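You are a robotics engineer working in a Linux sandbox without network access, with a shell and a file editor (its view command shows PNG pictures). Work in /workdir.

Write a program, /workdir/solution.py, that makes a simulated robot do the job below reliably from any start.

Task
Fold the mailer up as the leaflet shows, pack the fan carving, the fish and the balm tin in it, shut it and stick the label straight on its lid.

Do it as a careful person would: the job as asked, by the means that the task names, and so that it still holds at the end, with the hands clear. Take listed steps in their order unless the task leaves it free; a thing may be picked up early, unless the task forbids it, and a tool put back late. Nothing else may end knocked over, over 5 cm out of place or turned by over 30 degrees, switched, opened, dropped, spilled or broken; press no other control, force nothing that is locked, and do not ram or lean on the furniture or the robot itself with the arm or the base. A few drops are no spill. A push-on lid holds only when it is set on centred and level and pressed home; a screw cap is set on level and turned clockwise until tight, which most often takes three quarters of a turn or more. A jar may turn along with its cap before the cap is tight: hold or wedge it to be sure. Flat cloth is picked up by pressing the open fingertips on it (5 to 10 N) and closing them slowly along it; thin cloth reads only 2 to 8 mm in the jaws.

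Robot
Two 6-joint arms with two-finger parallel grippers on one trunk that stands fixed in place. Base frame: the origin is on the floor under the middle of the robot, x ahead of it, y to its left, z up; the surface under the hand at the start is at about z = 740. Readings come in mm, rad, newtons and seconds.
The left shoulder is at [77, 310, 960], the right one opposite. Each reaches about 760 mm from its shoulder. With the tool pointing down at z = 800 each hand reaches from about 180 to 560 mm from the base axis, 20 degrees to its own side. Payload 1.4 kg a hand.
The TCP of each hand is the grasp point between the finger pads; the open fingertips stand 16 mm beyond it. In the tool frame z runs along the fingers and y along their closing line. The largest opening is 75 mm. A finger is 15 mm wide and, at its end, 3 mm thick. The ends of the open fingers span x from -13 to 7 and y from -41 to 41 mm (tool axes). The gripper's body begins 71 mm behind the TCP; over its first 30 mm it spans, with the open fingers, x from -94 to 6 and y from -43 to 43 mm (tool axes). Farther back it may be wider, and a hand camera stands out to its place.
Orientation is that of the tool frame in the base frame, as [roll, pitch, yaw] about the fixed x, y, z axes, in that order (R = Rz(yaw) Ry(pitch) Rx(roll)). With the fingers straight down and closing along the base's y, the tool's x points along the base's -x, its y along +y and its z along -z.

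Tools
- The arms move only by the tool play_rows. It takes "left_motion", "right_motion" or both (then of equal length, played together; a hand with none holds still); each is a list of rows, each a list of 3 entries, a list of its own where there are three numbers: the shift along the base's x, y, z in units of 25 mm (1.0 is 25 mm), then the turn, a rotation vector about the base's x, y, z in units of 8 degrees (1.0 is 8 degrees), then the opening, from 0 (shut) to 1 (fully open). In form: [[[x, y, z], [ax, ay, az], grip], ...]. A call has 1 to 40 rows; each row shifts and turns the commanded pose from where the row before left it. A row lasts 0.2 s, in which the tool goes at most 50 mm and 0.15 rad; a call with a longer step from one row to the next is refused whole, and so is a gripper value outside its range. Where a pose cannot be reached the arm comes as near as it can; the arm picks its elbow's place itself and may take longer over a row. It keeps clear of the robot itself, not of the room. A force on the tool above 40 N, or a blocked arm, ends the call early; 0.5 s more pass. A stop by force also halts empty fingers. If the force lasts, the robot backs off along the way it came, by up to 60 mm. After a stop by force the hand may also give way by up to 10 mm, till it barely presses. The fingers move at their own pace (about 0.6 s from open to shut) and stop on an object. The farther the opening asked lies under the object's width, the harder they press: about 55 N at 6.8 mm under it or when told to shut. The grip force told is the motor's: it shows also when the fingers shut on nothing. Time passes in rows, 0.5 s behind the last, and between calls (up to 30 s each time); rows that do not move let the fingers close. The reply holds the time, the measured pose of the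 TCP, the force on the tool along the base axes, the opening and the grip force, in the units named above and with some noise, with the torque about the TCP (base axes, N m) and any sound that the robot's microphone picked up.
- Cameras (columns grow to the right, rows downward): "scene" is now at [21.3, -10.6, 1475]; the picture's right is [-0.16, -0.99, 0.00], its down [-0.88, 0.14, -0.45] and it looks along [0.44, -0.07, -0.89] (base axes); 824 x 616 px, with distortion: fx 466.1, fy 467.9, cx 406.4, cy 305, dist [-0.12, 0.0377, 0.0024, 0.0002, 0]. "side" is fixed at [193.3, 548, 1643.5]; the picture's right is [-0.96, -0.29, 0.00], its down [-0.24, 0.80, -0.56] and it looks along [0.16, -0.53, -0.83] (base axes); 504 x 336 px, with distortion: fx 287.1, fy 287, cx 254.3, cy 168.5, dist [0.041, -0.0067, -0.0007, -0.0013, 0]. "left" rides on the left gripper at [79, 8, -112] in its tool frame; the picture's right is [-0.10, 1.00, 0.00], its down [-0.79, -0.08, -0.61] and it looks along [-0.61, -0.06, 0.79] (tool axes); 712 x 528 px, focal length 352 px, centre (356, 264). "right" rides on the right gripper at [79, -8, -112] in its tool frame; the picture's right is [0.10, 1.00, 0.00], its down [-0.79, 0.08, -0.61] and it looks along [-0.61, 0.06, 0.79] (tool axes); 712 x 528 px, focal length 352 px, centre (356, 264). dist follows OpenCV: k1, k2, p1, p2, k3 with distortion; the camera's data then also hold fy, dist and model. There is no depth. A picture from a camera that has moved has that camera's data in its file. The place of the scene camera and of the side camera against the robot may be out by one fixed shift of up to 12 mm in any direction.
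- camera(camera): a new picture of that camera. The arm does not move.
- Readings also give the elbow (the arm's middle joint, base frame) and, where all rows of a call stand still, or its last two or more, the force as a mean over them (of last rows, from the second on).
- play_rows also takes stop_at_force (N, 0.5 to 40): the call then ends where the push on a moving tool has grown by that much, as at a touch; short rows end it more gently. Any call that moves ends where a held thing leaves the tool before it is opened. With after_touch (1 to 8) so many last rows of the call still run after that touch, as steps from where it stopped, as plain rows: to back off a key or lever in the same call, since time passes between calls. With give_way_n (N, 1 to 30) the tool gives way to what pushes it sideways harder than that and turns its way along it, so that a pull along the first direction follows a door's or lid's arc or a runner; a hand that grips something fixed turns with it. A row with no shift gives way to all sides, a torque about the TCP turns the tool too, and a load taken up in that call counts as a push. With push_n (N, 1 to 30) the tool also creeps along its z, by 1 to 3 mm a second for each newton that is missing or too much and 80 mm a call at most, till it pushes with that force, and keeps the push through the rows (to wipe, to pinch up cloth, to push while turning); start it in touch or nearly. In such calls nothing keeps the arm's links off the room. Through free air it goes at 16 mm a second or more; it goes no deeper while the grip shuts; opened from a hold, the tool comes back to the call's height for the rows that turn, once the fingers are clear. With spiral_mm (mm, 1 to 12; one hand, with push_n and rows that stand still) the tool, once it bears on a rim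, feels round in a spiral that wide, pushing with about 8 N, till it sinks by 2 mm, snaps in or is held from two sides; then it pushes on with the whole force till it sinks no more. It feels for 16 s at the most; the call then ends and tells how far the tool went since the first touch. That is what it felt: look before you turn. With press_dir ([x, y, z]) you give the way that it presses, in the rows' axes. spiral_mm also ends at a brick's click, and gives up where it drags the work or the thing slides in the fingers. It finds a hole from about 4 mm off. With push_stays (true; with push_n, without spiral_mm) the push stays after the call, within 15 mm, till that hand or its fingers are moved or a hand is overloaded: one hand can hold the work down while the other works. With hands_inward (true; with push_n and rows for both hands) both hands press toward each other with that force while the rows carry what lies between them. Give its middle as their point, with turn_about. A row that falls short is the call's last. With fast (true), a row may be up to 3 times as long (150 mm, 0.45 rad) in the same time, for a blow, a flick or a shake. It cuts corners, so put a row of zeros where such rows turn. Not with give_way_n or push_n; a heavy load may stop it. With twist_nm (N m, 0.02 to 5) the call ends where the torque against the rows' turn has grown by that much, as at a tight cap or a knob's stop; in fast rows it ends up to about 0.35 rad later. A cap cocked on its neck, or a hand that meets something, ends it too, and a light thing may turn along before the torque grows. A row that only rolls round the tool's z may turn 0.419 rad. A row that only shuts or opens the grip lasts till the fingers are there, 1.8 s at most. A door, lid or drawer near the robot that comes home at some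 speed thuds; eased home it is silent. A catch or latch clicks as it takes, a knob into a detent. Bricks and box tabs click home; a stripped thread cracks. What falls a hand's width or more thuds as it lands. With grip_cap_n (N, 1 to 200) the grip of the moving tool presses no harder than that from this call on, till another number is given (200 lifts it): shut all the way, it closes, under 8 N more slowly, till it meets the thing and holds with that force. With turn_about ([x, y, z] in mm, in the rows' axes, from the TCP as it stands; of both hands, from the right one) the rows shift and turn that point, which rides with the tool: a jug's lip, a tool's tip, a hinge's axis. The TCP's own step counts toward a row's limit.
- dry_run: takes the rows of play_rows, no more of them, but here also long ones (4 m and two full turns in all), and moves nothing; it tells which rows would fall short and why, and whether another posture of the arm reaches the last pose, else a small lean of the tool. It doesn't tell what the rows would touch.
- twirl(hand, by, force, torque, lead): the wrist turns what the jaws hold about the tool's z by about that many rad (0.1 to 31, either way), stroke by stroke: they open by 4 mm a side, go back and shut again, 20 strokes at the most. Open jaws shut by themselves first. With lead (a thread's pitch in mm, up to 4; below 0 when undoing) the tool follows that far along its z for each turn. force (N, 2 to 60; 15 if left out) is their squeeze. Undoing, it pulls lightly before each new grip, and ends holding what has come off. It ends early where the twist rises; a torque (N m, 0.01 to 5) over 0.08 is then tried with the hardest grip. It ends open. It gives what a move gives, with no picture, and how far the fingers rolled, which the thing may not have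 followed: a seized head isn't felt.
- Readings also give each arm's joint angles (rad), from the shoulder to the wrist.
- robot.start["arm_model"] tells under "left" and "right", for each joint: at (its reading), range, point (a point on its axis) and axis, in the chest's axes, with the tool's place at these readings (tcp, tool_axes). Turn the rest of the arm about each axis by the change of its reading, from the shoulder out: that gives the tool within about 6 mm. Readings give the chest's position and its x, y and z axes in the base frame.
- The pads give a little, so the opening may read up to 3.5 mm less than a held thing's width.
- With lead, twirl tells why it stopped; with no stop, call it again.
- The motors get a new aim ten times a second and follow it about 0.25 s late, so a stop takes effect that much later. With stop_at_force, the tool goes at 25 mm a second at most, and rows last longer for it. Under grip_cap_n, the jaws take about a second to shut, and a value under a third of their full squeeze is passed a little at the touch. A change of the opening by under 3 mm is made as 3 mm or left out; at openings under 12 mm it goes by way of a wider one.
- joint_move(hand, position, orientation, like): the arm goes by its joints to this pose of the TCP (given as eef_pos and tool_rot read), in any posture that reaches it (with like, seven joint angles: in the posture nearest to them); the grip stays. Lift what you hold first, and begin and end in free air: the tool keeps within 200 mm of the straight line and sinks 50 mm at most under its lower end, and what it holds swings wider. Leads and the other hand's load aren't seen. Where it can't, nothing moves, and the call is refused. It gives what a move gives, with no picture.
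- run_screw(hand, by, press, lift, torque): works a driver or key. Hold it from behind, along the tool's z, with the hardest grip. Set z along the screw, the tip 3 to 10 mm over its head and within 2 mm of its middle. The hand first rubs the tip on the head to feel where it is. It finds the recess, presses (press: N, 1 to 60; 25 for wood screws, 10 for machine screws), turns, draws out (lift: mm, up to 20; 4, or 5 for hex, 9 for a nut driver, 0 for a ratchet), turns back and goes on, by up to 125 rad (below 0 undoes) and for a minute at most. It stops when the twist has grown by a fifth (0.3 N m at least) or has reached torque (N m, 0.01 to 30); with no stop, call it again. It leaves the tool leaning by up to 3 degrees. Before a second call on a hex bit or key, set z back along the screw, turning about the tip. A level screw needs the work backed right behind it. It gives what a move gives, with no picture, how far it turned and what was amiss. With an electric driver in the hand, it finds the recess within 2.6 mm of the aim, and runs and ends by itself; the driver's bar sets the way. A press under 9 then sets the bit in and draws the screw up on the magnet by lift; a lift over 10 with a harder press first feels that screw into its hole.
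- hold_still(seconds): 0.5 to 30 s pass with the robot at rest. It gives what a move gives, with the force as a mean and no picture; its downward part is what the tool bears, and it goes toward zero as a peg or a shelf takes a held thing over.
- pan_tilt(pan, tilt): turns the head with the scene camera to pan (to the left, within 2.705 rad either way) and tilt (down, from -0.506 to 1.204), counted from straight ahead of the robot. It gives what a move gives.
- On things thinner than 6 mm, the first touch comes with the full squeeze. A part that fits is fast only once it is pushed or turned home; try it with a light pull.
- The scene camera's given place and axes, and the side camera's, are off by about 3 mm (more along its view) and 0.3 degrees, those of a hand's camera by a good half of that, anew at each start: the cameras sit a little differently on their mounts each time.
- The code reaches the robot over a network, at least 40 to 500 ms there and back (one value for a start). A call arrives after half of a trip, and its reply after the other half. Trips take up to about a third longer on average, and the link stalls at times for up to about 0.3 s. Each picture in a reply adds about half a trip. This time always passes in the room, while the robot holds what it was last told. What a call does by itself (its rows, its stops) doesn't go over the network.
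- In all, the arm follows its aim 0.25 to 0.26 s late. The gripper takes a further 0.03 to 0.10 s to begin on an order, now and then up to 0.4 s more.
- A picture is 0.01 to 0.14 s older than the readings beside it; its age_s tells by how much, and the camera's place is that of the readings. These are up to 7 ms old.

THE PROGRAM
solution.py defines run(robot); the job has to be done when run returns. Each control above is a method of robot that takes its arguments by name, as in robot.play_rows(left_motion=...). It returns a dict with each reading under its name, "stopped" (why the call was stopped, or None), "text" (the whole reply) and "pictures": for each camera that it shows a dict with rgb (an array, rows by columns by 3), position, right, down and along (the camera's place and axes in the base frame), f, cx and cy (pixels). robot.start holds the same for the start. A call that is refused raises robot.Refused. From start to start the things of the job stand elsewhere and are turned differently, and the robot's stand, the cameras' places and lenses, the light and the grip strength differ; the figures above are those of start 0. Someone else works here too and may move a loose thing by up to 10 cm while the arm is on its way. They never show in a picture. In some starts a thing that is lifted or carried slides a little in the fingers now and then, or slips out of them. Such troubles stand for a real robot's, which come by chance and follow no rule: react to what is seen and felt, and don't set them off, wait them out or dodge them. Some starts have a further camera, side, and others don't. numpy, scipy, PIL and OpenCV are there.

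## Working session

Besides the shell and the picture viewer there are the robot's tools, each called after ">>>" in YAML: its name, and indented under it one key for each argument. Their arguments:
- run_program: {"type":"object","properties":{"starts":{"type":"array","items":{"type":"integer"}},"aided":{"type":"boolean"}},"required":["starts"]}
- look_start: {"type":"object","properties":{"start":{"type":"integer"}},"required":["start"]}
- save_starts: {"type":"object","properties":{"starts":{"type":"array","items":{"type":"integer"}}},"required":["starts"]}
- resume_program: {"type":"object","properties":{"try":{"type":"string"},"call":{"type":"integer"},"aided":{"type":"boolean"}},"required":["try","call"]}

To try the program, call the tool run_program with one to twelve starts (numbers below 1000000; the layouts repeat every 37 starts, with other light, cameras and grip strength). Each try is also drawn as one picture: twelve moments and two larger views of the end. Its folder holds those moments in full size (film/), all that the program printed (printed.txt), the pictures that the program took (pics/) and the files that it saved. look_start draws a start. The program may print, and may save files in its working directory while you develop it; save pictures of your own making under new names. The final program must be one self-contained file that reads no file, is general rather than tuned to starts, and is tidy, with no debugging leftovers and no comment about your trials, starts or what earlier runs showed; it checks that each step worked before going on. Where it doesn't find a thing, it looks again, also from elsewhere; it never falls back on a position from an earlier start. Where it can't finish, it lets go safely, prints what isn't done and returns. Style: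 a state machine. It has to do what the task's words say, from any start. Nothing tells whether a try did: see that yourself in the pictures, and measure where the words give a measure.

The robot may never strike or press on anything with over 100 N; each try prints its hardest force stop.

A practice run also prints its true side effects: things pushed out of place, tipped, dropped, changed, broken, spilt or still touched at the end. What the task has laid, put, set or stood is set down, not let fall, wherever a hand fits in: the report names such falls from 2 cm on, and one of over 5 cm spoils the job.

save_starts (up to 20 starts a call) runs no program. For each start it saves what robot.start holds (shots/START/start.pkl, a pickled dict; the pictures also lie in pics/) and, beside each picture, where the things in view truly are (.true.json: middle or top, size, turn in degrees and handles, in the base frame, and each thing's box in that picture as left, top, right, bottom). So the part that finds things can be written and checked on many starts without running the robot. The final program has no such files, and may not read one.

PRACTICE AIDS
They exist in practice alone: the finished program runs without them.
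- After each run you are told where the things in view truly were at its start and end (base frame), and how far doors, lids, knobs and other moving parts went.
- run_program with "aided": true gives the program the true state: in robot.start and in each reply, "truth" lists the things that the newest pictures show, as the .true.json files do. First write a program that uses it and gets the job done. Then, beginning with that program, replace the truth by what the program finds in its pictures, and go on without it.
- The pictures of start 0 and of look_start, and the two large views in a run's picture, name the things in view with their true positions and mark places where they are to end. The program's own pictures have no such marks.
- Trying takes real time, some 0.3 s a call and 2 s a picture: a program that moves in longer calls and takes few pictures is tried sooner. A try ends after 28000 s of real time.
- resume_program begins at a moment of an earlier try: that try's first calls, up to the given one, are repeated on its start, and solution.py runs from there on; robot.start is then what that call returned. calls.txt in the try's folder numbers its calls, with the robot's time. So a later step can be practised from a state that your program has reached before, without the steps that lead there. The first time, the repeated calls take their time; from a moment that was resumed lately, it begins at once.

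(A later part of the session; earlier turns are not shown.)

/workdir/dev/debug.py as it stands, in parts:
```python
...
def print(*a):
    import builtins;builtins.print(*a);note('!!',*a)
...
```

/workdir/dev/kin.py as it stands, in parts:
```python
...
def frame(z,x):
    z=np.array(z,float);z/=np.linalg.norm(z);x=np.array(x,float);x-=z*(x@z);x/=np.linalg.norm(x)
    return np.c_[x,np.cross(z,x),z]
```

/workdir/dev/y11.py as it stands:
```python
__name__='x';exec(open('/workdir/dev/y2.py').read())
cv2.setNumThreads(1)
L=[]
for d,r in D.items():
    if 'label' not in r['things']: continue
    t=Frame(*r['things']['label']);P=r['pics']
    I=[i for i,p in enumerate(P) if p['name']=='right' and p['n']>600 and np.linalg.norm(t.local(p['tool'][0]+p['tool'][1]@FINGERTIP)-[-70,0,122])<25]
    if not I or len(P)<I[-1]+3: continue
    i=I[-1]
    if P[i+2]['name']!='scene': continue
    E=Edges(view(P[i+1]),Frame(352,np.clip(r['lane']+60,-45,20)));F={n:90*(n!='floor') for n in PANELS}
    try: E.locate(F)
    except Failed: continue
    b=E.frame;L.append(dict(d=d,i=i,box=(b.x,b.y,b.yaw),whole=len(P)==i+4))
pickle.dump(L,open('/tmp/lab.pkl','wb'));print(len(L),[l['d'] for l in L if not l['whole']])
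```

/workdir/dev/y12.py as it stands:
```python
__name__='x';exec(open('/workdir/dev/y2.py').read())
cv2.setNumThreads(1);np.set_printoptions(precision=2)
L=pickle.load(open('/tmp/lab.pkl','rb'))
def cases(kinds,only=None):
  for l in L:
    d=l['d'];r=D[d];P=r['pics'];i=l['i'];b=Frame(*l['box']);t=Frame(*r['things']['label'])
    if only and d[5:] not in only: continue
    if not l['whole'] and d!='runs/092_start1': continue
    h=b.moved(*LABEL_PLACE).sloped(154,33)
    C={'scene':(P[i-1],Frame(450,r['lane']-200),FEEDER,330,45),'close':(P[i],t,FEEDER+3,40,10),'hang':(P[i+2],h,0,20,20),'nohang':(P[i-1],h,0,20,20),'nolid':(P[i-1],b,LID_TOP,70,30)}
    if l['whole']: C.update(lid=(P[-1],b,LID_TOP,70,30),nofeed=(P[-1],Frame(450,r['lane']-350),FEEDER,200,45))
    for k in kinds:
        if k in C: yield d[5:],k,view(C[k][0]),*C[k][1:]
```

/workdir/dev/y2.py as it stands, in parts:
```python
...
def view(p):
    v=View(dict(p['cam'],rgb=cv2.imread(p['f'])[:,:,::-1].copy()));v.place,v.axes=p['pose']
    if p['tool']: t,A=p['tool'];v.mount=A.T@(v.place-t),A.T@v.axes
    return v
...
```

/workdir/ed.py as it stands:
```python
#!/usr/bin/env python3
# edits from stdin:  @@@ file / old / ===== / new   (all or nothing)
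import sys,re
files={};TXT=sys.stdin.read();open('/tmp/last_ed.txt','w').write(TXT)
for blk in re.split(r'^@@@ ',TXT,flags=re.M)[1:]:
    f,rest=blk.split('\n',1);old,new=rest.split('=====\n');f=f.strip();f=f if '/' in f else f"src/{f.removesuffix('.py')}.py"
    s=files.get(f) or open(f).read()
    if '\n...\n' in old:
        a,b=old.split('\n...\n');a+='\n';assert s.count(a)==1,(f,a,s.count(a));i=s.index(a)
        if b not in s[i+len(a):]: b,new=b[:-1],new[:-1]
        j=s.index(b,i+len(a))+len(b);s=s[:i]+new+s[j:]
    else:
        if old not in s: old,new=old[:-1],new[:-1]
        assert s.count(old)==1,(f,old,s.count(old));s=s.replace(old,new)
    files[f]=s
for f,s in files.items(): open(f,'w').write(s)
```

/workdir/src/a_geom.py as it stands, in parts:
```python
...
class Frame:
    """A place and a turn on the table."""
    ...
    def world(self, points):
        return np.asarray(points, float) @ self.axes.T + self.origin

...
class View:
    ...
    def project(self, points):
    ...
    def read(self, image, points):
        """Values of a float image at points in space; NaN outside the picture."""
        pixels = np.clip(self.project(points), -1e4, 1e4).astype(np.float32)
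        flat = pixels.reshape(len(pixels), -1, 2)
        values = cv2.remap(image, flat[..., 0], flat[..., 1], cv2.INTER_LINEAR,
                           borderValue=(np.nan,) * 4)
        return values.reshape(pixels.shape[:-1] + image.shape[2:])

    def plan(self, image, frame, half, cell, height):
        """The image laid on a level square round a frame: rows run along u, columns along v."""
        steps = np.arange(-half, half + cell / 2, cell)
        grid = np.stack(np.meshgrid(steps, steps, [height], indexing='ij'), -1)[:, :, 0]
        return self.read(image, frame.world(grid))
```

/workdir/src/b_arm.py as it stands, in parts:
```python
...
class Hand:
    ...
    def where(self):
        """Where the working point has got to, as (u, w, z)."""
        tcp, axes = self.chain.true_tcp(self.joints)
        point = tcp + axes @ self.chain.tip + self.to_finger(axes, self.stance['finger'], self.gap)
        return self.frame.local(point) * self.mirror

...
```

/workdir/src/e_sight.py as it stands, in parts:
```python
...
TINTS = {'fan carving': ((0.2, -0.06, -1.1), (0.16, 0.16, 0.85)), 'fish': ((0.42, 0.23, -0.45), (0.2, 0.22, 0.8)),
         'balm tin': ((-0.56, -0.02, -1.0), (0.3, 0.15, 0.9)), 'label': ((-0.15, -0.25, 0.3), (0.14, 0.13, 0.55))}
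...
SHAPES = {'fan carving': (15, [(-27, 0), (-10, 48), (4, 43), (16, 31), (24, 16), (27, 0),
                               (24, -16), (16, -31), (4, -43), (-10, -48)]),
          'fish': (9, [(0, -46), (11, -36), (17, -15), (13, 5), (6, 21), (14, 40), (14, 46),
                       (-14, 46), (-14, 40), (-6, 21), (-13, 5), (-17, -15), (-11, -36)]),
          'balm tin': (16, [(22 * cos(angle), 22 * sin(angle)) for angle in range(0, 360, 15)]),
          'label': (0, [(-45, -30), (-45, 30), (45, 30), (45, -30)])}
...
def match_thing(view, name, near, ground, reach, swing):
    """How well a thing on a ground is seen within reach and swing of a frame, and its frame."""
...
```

View /tmp/m.jpg

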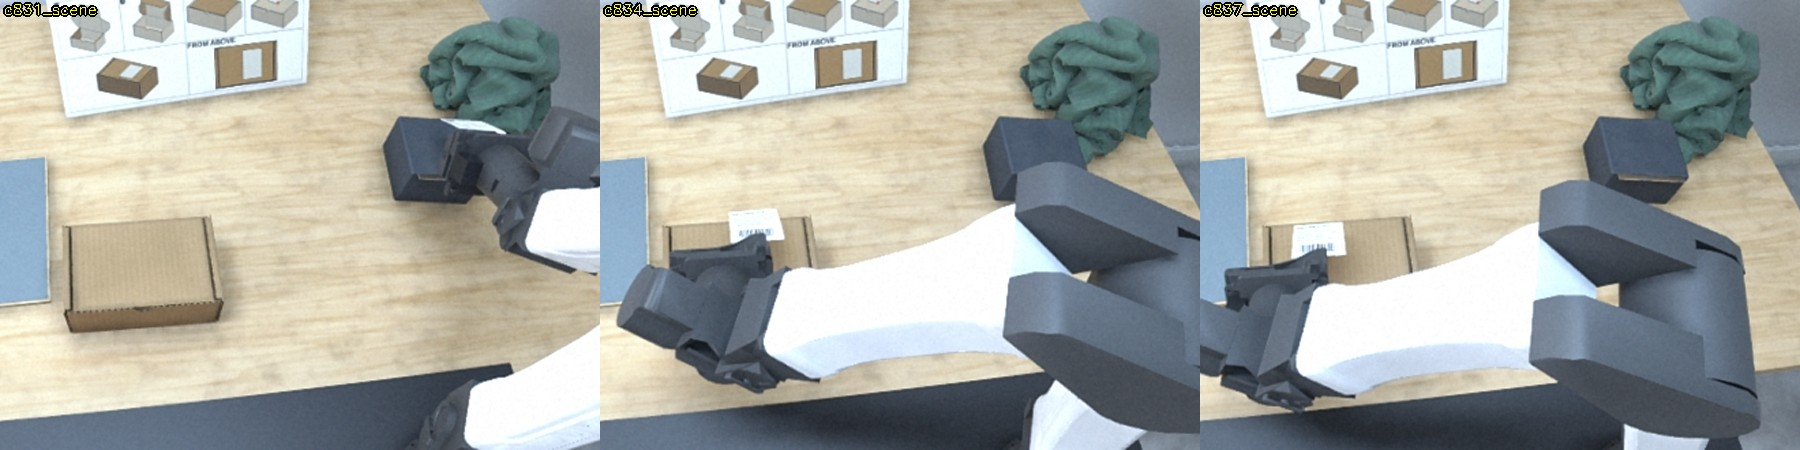

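```bash
cd /workdir && export OMP_NUM_THREADS=1; grep "SEE label" runs/093_start131/out.txt | head -3 | cut -c1-70; python3 dev/y1.py >/dev/null; sed -i "s/^L=\[\]/L=pickle.load(open('\/tmp\/lab.pkl','rb'))/; s/    if 'label' not in r\['things'\]: continue/    if 'label' not in r['things'] or d[5:8]<'093' or any(l['d']==d for l in L): continue/" dev/y11.py; python3 dev/y11.py | cut -c1-5; sed -i "s/d!='runs\/092_start1'/d not in('runs\/092_start1','runs\/093_start131')/; s/sloped(154,33)/sloped(155,38)/; s/h,0,20,20/h,0,24,20/g" dev/y12.py
./ed.py <<'E'
@@@ src/e_sight.py
def tints(view, near):
    """Redness, yellowness and shade of each pixel, against those of the table round a frame, but for its glare."""
    rgb = cv2.GaussianBlur(view.rgb.astype(np.float32), (0, 0), 0.7)
    logs = np.log(rgb + 4)
    image = np.dstack([logs[..., :2] - logs[..., 1:], logs[..., :2].mean(2)])
    table = view.plan(np.where(rgb[..., :1] < 250, image, np.nan), Frame(near.x, near.y), 200, 5, 0).reshape(-1, 3)
    table = table[table[:, :2].sum(1) > np.nanpercentile(table[:, :2].sum(1), 80) - 0.2]
    return image - np.median(table[table[:, 2] >= np.median(table[:, 2])], 0)
=====
def colour_likeness(view, name, near):
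    """How like a thing's colour each pixel is, judging the light by the table round a frame."""
    tint, spread = TINTS[name]
    logs = np.log(cv2.GaussianBlur(view.rgb.astype(np.float32), (0, 0), 0.7) + 4)
    table = view.plan(np.where(logs[..., :1] < GLARE, logs, np.nan), Frame(near.x, near.y), 200, 5, 0)
    table = table.reshape(-1, 3) @ TO_TINT
    table = table[table[:, :2].sum(1) > np.nanpercentile(table[:, :2].sum(1), 80) - 0.2]
    tint = tint + np.median(table[table[:, 2] >= np.median(table[:, 2])], 0)
    expected = np.minimum(tint @ np.linalg.inv(TO_TINT), GLARE)
    return 1 / (1 + (((logs - expected) @ (TO_TINT / spread))**2).sum(2)**2).astype(np.float32)
@@@ src/e_sight.py
    (tint, spread), (height, outline) = TINTS[name], SHAPES[name]
    swing = 0 if name == 'balm tin' else swing
    likeness = 1 / (1 + (((tints(view, near) - tint) / spread)**2).sum(2)**2).astype(np.float32)
=====
    likeness, (height, outline) = colour_likeness(view, name, near), SHAPES[name]
    swing = 0 if name == 'balm tin' else swing
@@@ src/e_sight.py
BOARD, FEEDER = 9.0, 75.0
=====
BOARD, FEEDER = 9.0, 75.0
# A tint is the redness, yellowness and shade that follow from the logarithms of red, green and blue.
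TO_TINT = np.array([[1, 0, 0.5], [-1, 1, 0.5], [0, -1, 0]])
GLARE = np.log(254)
E
cat > /tmp/b.py <<'E'
exec(open('/workdir/dev/y12.py').read())
if len(sys.argv)>1: TINTS['label']=eval(sys.argv[1])
R={}
for d,k,v,near,g,reach,sw in cases(['scene','close','hang','lid','nolid','nofeed']):
    s,f=match_thing(v,'label',near,g,reach,sw);R.setdefault(k,[]).append((s,d))
    if k=='scene': before=v.rgb
    if k=='hang':
        m=cv2.fillPoly(np.zeros(v.rgb.shape[:2],np.uint8),[np.int32(v.project(f.world([[-62,-38,0],[-62,38,0],[62,38,0],[62,-38,0]])))],1)>0
        m&=v.rgb[...,2]>before[...,2];v.rgb[m]=before[m];R.setdefault('nohang',[]).append((match_thing(v,'label',near,g,reach,sw)[0],d))
for k,S in R.items():
    S.sort(key=lambda r:r[0]*(-1 if k[:2]=='no' else 1));print(k,len(S),np.percentile([r[0] for r in S],[0,5,50,95,100]),*['%.2f %s'%r for r in S[:3]])
E
python3 /tmp/b.py > /tmp/b1.txt & python3 /tmp/b.py "((-0.15,-0.25,0.22),(0.14,0.12,0.55))" > /tmp/b2.txt; wait; cat /tmp/b1.txt; echo; cat /tmp/b2.txt
```

```text
77 SEE label 0.36 at 474 -499 -8 err [ 1.1 -1.8  0.5]  h 75.0
80 SEE label 0.79 at 472 -501 -8 err [-0.6 -3.5  0.5]  h 75.0
814 SEE label 0.31 at 474 -499 -8 err [ 1.1 -1.8  0.5]  h 75.0
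85 ['
Traceback (most recent call last):
  File "/tmp/b.py", line 9, in <module>
    m&=v.rgb[...,2]>before[...,2];v.rgb[m]=before[m];R.setdefault('nohang',[]).append((match_thing(v,'label',near,g,reach,sw)[0],d))
       ^^^^^^^^^^^^^^^^^^^^^^^^^^
ValueError: operands could not be broadcast together with shapes (616,824) (528,712) 
Traceback (most recent call last):
  File "/tmp/b.py", line 9, in <module>
    m&=v.rgb[...,2]>before[...,2];v.rgb[m]=before[m];R.setdefault('nohang',[]).append((match_thing(v,'label',near,g,reach,sw)[0],d))
       ^^^^^^^^^^^^^^^^^^^^^^^^^^
ValueError: operands could not be broadcast together with shapes (616,824) (528,712) 
```

```bash
cd /workdir && wc -l src/*.py && cat src/e_sight.py
```

```text
  123 src/a_geom.py
  266 src/b_arm.py
  152 src/c_flat.py
   38 src/d_box.py
  215 src/e_sight.py
  306 src/f_moves.py
  105 src/g_lid.py
  100 src/g_pack.py
  552 src/h_job.py
 1857 total


def make_edges(spacing=8):
    """Points on the mailer's edges and hinges, their steps along them and their panels; each panel's borders."""
    points, steps, owners, borders = [], [], [], []
    for index, (name, (_, _, _, outline)) in enumerate(PANELS.items()):
        corners = np.array(outline, float)
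        ways = np.roll(corners, -1, 0) - corners
        for corner, way in zip(corners, ways):
            count = int(np.linalg.norm(way) / spacing + 0.5)
            for point in corner + way * (np.arange(count)[:, None] + 0.5) / count:
                if all(parent != name or point @ out < hinge - 0.5 for parent, out, hinge, _ in PANELS.values()):
                    points.append([*point, 0])
                    steps.append([*way / count, 0])
                    owners.append(index)
        outward = unit(ways[:, ::-1] * [1, -1])
        outward *= np.sign(((corners - corners.mean(0)) * outward).sum(1))[:, None]
        borders.append(np.resize(np.c_[outward, (corners * outward).sum(1)], (8, 3)))
    return np.array(points), np.array(steps), np.array(owners), np.array(borders).transpose(0, 2, 1)


EDGE_POINTS, EDGE_STEPS, EDGE_PANELS, BORDERS = make_edges()
WAYS = 12


def visible_edges(frame, angles, eye):
    """The edge points, with their steps, that the mailer does not hide from an eye. A NaN angle drops a flap."""
    axes, origins = map(np.array, zip(*list(fold(frame, angles).values())[1:]))
    points = np.einsum('nij,nj->ni', axes[EDGE_PANELS], EDGE_POINTS) + origins[EDGE_PANELS]
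    steps = np.einsum('nij,nj->ni', axes[EDGE_PANELS], EDGE_STEPS)
    local, rays = (points - origins[:, None]) @ axes, unit(eye - points) @ axes
    reach = -local[..., 2] / (rays[..., 2] + 1e-9)
    crossing = local[..., :2] + rays[..., :2] * reach[..., None]
    shown = ~((crossing @ BORDERS[:, :2] < BORDERS[:, 2:]).all(2) & (reach > 2)).any(0)
    shown &= np.isfinite(points[:, 0])
    return points[shown], steps[shown]


def warmth(rgb):
    """How much redder than blue colours are; card and wood are warm, the arms are not."""
    logs = np.log(rgb.astype(np.float32) + 4)
    return logs[..., 0] - logs[..., 2]


class Edges:
    """For each pixel of a view and each direction: how much speaks for an edge or a crease of the card there."""

    def __init__(self, view, frame, shrink=1):
        self.view, self.frame, self.shrink = view, frame, shrink
        rgb = cv2.resize(view.rgb.astype(np.float32), None, None, 1 / shrink, 1 / shrink, cv2.INTER_AREA)
        shade = shade_of(rgb)
        card_warmth, card_shade = [np.nanpercentile(view.plan(image, frame.moved(60, 0, 0), 170, 8, 0), 65)
                                   for image in (warmth(view.rgb), view.shade)]
        warm = cv2.GaussianBlur(warmth(rgb), (0, 0), 1) > card_warmth - 0.3
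        gripper = cv2.erode(np.float32(~warm & (shade < card_shade)), np.ones((2, 2)))
        warm = cv2.dilate(np.float32(warm), np.ones((5, 5))) * (1 - cv2.dilate(gripper, np.ones((8, 8)), anchor=(3, 3)))
        rows, columns = np.mgrid[-6:7, -6:7]
        energies = []
        for angle in np.arange(WAYS) * 180 / WAYS:
            along, across = columns * cos(angle) + rows * sin(angle), rows * cos(angle) - columns * sin(angle)
            bell = np.exp(-across**2 / 2 - along**2 / 14)
            step, line = across * bell, (np.average(across**2, weights=bell) - across**2) * bell
            energies.append(sum(cv2.filter2D(shade, -1, 2 * kernel / np.abs(kernel).sum())**2
                                for kernel in (step, line)))
        floor = 0.025**2 + 0.6 * np.mean(energies, 0)
        self.maps = np.concatenate([
            (np.minimum(energy / (floor + 1.6 * cv2.GaussianBlur(energy, (0, 0), 2.5)), 1) - 0.25) * warm
            for energy in energies])
        self.size = np.array(shade.shape[::-1])

    def pixels(self, points):
        return (self.view.project(points) + 0.5) / self.shrink - 0.5

    def sample(self, angles):
        """The visible edge points, their directions in the picture and their weights."""
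        points, steps = visible_edges(self.frame, angles, self.view.place)
        pixels = self.pixels(points)
        strides = self.pixels(points + steps) - pixels
        lengths, directions = np.linalg.norm(strides, axis=1), unit(strides)
        one, other = cKDTree(pixels).query_pairs(5, output_type='ndarray').T
        apart = pixels[one] - pixels[other]
        along = (apart * directions[one]).sum(1)
        overlap = (np.exp((along**2 - (apart**2).sum(1)) / 4) * (1 - np.abs(along) / 5)
                   * (directions[one] * directions[other]).sum(1)**8)
        lengths = np.minimum(lengths / 5, 1)
        crowd = lengths + sum(np.bincount(a, overlap * lengths[b], len(points)) for a, b in ((one, other), (other, one)))
        ways = np.rint(np.arctan2(strides[:, 1], strides[:, 0]) / np.pi * WAYS) % WAYS
        return points, ways, lengths / np.maximum(crowd, 1)

    def support(self, pixels, ways):
        """The evidence at pixels, given as one row for each edge point."""
        inside = ((pixels > 1) & (pixels < self.size - 2)).all(2)
        rows = pixels[..., 1] + (ways * self.size[1])[:, None].astype(np.float32)
        return inside * cv2.remap(self.maps, pixels[..., 0], rows, cv2.INTER_LINEAR)

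    def score(self, angles):
        points, ways, weights = self.sample(angles)
        return weights @ self.support(self.pixels(points)[:, None].astype(np.float32), ways)[:, 0]

    def search(self, angles, reach, cell, swing):
        """Move the frame to the best fit within reach and swing; give the share of the edges that agree."""
        frame, best = self.frame, -np.inf
        points, ways, weights = self.sample(angles)
        shifts = np.arange(-reach, reach + cell / 2, cell)
        shifts = np.stack(np.meshgrid(shifts, shifts, [1]), -1).reshape(-1, 3).astype(np.float32)
        for yaw in np.linspace(-swing, swing, 2 * int(swing / cell * 2.5) + 1):
            turned = frame.moved(0, 0, yaw).world(frame.local(points))
            pixels = self.pixels(turned)
            slopes = [self.pixels(turned + axis) - pixels for axis in frame.axes.T[:2]]
            support = self.support(shifts @ np.stack([*slopes, pixels], 1).astype(np.float32), ways)
            scores = weights @ support
            top = scores.argmax()
            if scores[top] > best:
                best, seen = scores[top], weights @ (support[:, top] != 0)
                self.frame = frame.moved(*shifts[top, :2].tolist(), yaw)
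        return best / (seen + 20)

    def refine(self, angles):
        """Fit the frame closely, letting the walls stand a little off their angles; give the share that agrees."""
        eased = dict(angles)
        for step in 1.5, 1, 0.5:
            for name in angles:
                if angles[name] > 10 and not name.endswith(('ear', 'top')):
                    eased.update(fit_hinges([self], eased, {name: eased[name] + step * np.arange(-4, 5)}))
            share = self.search(eased, 4 * step, 0.5 * step, step)
        return share

    def find(self, angles):
        """How well the mailer is seen near the frame, or else farther off, and where."""
        finds = []
        for reach, cell, swing, enough in (18, 1.5, 5, 0.4), (3, 1.5, 1, 0.31), (120, 3, 33, 0):
            edges = copy(self)
            edges.search(angles, reach, cell, swing)
            finds.append((edges.refine(angles), edges.frame))
            if any(share > enough for share, _ in finds):
                break
        return max(finds, key=lambda find: find[0])

    def locate(self, angles):
        share, frame = self.find(angles)
        if share < 0.2:
            raise Failed('the mailer is not in sight')
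        self.frame = frame


def fit_hinges(sights, angles, choices, reluctance=0.5):
    """The angles of some hinges, out of the choices for each, that agree best with the sights."""
    def merit(trial):
        change = sum(abs(angle - angles[name]) for name, angle in trial.items())
        return sum(edges.score({**angles, **trial}) for edges in sights) - min(change / 10, reluctance)

    return max((dict(zip(choices, values)) for values in product(*choices.values())), key=merit)


# ---------------------------------------------------------------- the goods and the label

BOARD, FEEDER = 9.0, 75.0
# A tint is the redness, yellowness and shade that follow from the logarithms of red, green and blue.
TO_TINT = np.array([[1, 0, 0.5], [-1, 1, 0.5], [0, -1, 0]])
GLARE = np.log(254)
# Each thing's tint against that of the table, and how far that strays between sunlight and shadow.
TINTS = {'fan carving': ((0.2, -0.06, -1.1), (0.16, 0.16, 0.85)), 'fish': ((0.42, 0.23, -0.45), (0.2, 0.22, 0.8)),
         'balm tin': ((-0.56, -0.02, -1.0), (0.3, 0.15, 0.9)), 'label': ((-0.15, -0.25, 0.3), (0.14, 0.13, 0.55))}
# The height of each thing's outline, and that outline.
SHAPES = {'fan carving': (15, [(-27, 0), (-10, 48), (4, 43), (16, 31), (24, 16), (27, 0),
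                               (24, -16), (16, -31), (4, -43), (-10, -48)]),
          'fish': (9, [(0, -46), (11, -36), (17, -15), (13, 5), (6, 21), (14, 40), (14, 46),
                       (-14, 46), (-14, 40), (-6, 21), (-13, 5), (-17, -15), (-11, -36)]),
          'balm tin': (16, [(22 * cos(angle), 22 * sin(angle)) for angle in range(0, 360, 15)]),
          'label': (0, [(-45, -30), (-45, 30), (45, 30), (45, -30)])}


def colour_likeness(view, name, near):
    """How like a thing's colour each pixel is, judging the light by the table round a frame."""
    tint, spread = TINTS[name]
    logs = np.log(cv2.GaussianBlur(view.rgb.astype(np.float32), (0, 0), 0.7) + 4)
    table = view.plan(np.where(logs[..., :1] < GLARE, logs, np.nan), Frame(near.x, near.y), 200, 5, 0)
    table = table.reshape(-1, 3) @ TO_TINT
    table = table[table[:, :2].sum(1) > np.nanpercentile(table[:, :2].sum(1), 80) - 0.2]
    tint = tint + np.median(table[table[:, 2] >= np.median(table[:, 2])], 0)
    expected = np.minimum(tint @ np.linalg.inv(TO_TINT), GLARE)
    return 1 / (1 + (((logs - expected) @ (TO_TINT / spread))**2).sum(2)**2).astype(np.float32)


def match_thing(view, name, near, ground, reach, swing):
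    """How well a thing on a ground is seen within reach and swing of a frame, and its frame."""
    likeness, (height, outline) = colour_likeness(view, name, near), SHAPES[name]
    swing = 0 if name == 'balm tin' else swing
    for cell, step in (2, 5), (0.5, 0.5):
        rim, span = int(68 / cell), int(reach / cell)
        plan = np.nan_to_num(view.plan(likeness, near, (rim + span) * cell, cell, ground + height), nan=0.3)
        finds = []
        for yaw in np.arange(-swing, swing + 0.1, step):
            corners = (np.array(outline) @ turn([0, 0, yaw])[:2, :2].T / cell + rim)[:, ::-1]
            shape = cv2.fillPoly(np.zeros((2 * rim + 1,) * 2, np.float32), [np.int32(corners * 16)], 1, shift=4)
            kernel = np.subtract(*[cv2.GaussianBlur(shape, (0, 0), blur / cell) for blur in (1.5, 5)])
            _, score, _, (column, row) = cv2.minMaxLoc(cv2.matchTemplate(plan, kernel, cv2.TM_CCORR))
            finds.append((score / kernel.clip(0).sum(), (row - span) * cell, (column - span) * cell, yaw))
        score, *change = max(finds)
        near, reach, swing = near.moved(*change), 4, min(swing, 5)
    return score, near


def see_thing(view, name, near, ground, reach, swing):
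    """The frame of a thing, or None where it is not seen. A wide search must tell the label from the white arms."""
    score, frame = match_thing(view, name, near, ground, reach, swing)
    return frame if score > (0.5 if name == 'label' and reach > 100 else 0.28) else None


def see_closely(view, name, near, ground, reach):
    """A thing's frame in a hand's picture, raised by as much as its size there shows the hand to hang too low."""
    near = see_thing(view, name, near, ground, reach, 20) or near
    rise = max(np.arange(-9, 17, 1.5), key=lambda rise: match_thing(view, name, near, ground + rise, 40, 10)[0])
    thing = see_thing(view, name, near, ground + rise, 40, 10)
    return thing and thing.sloped(rise, 0)
```

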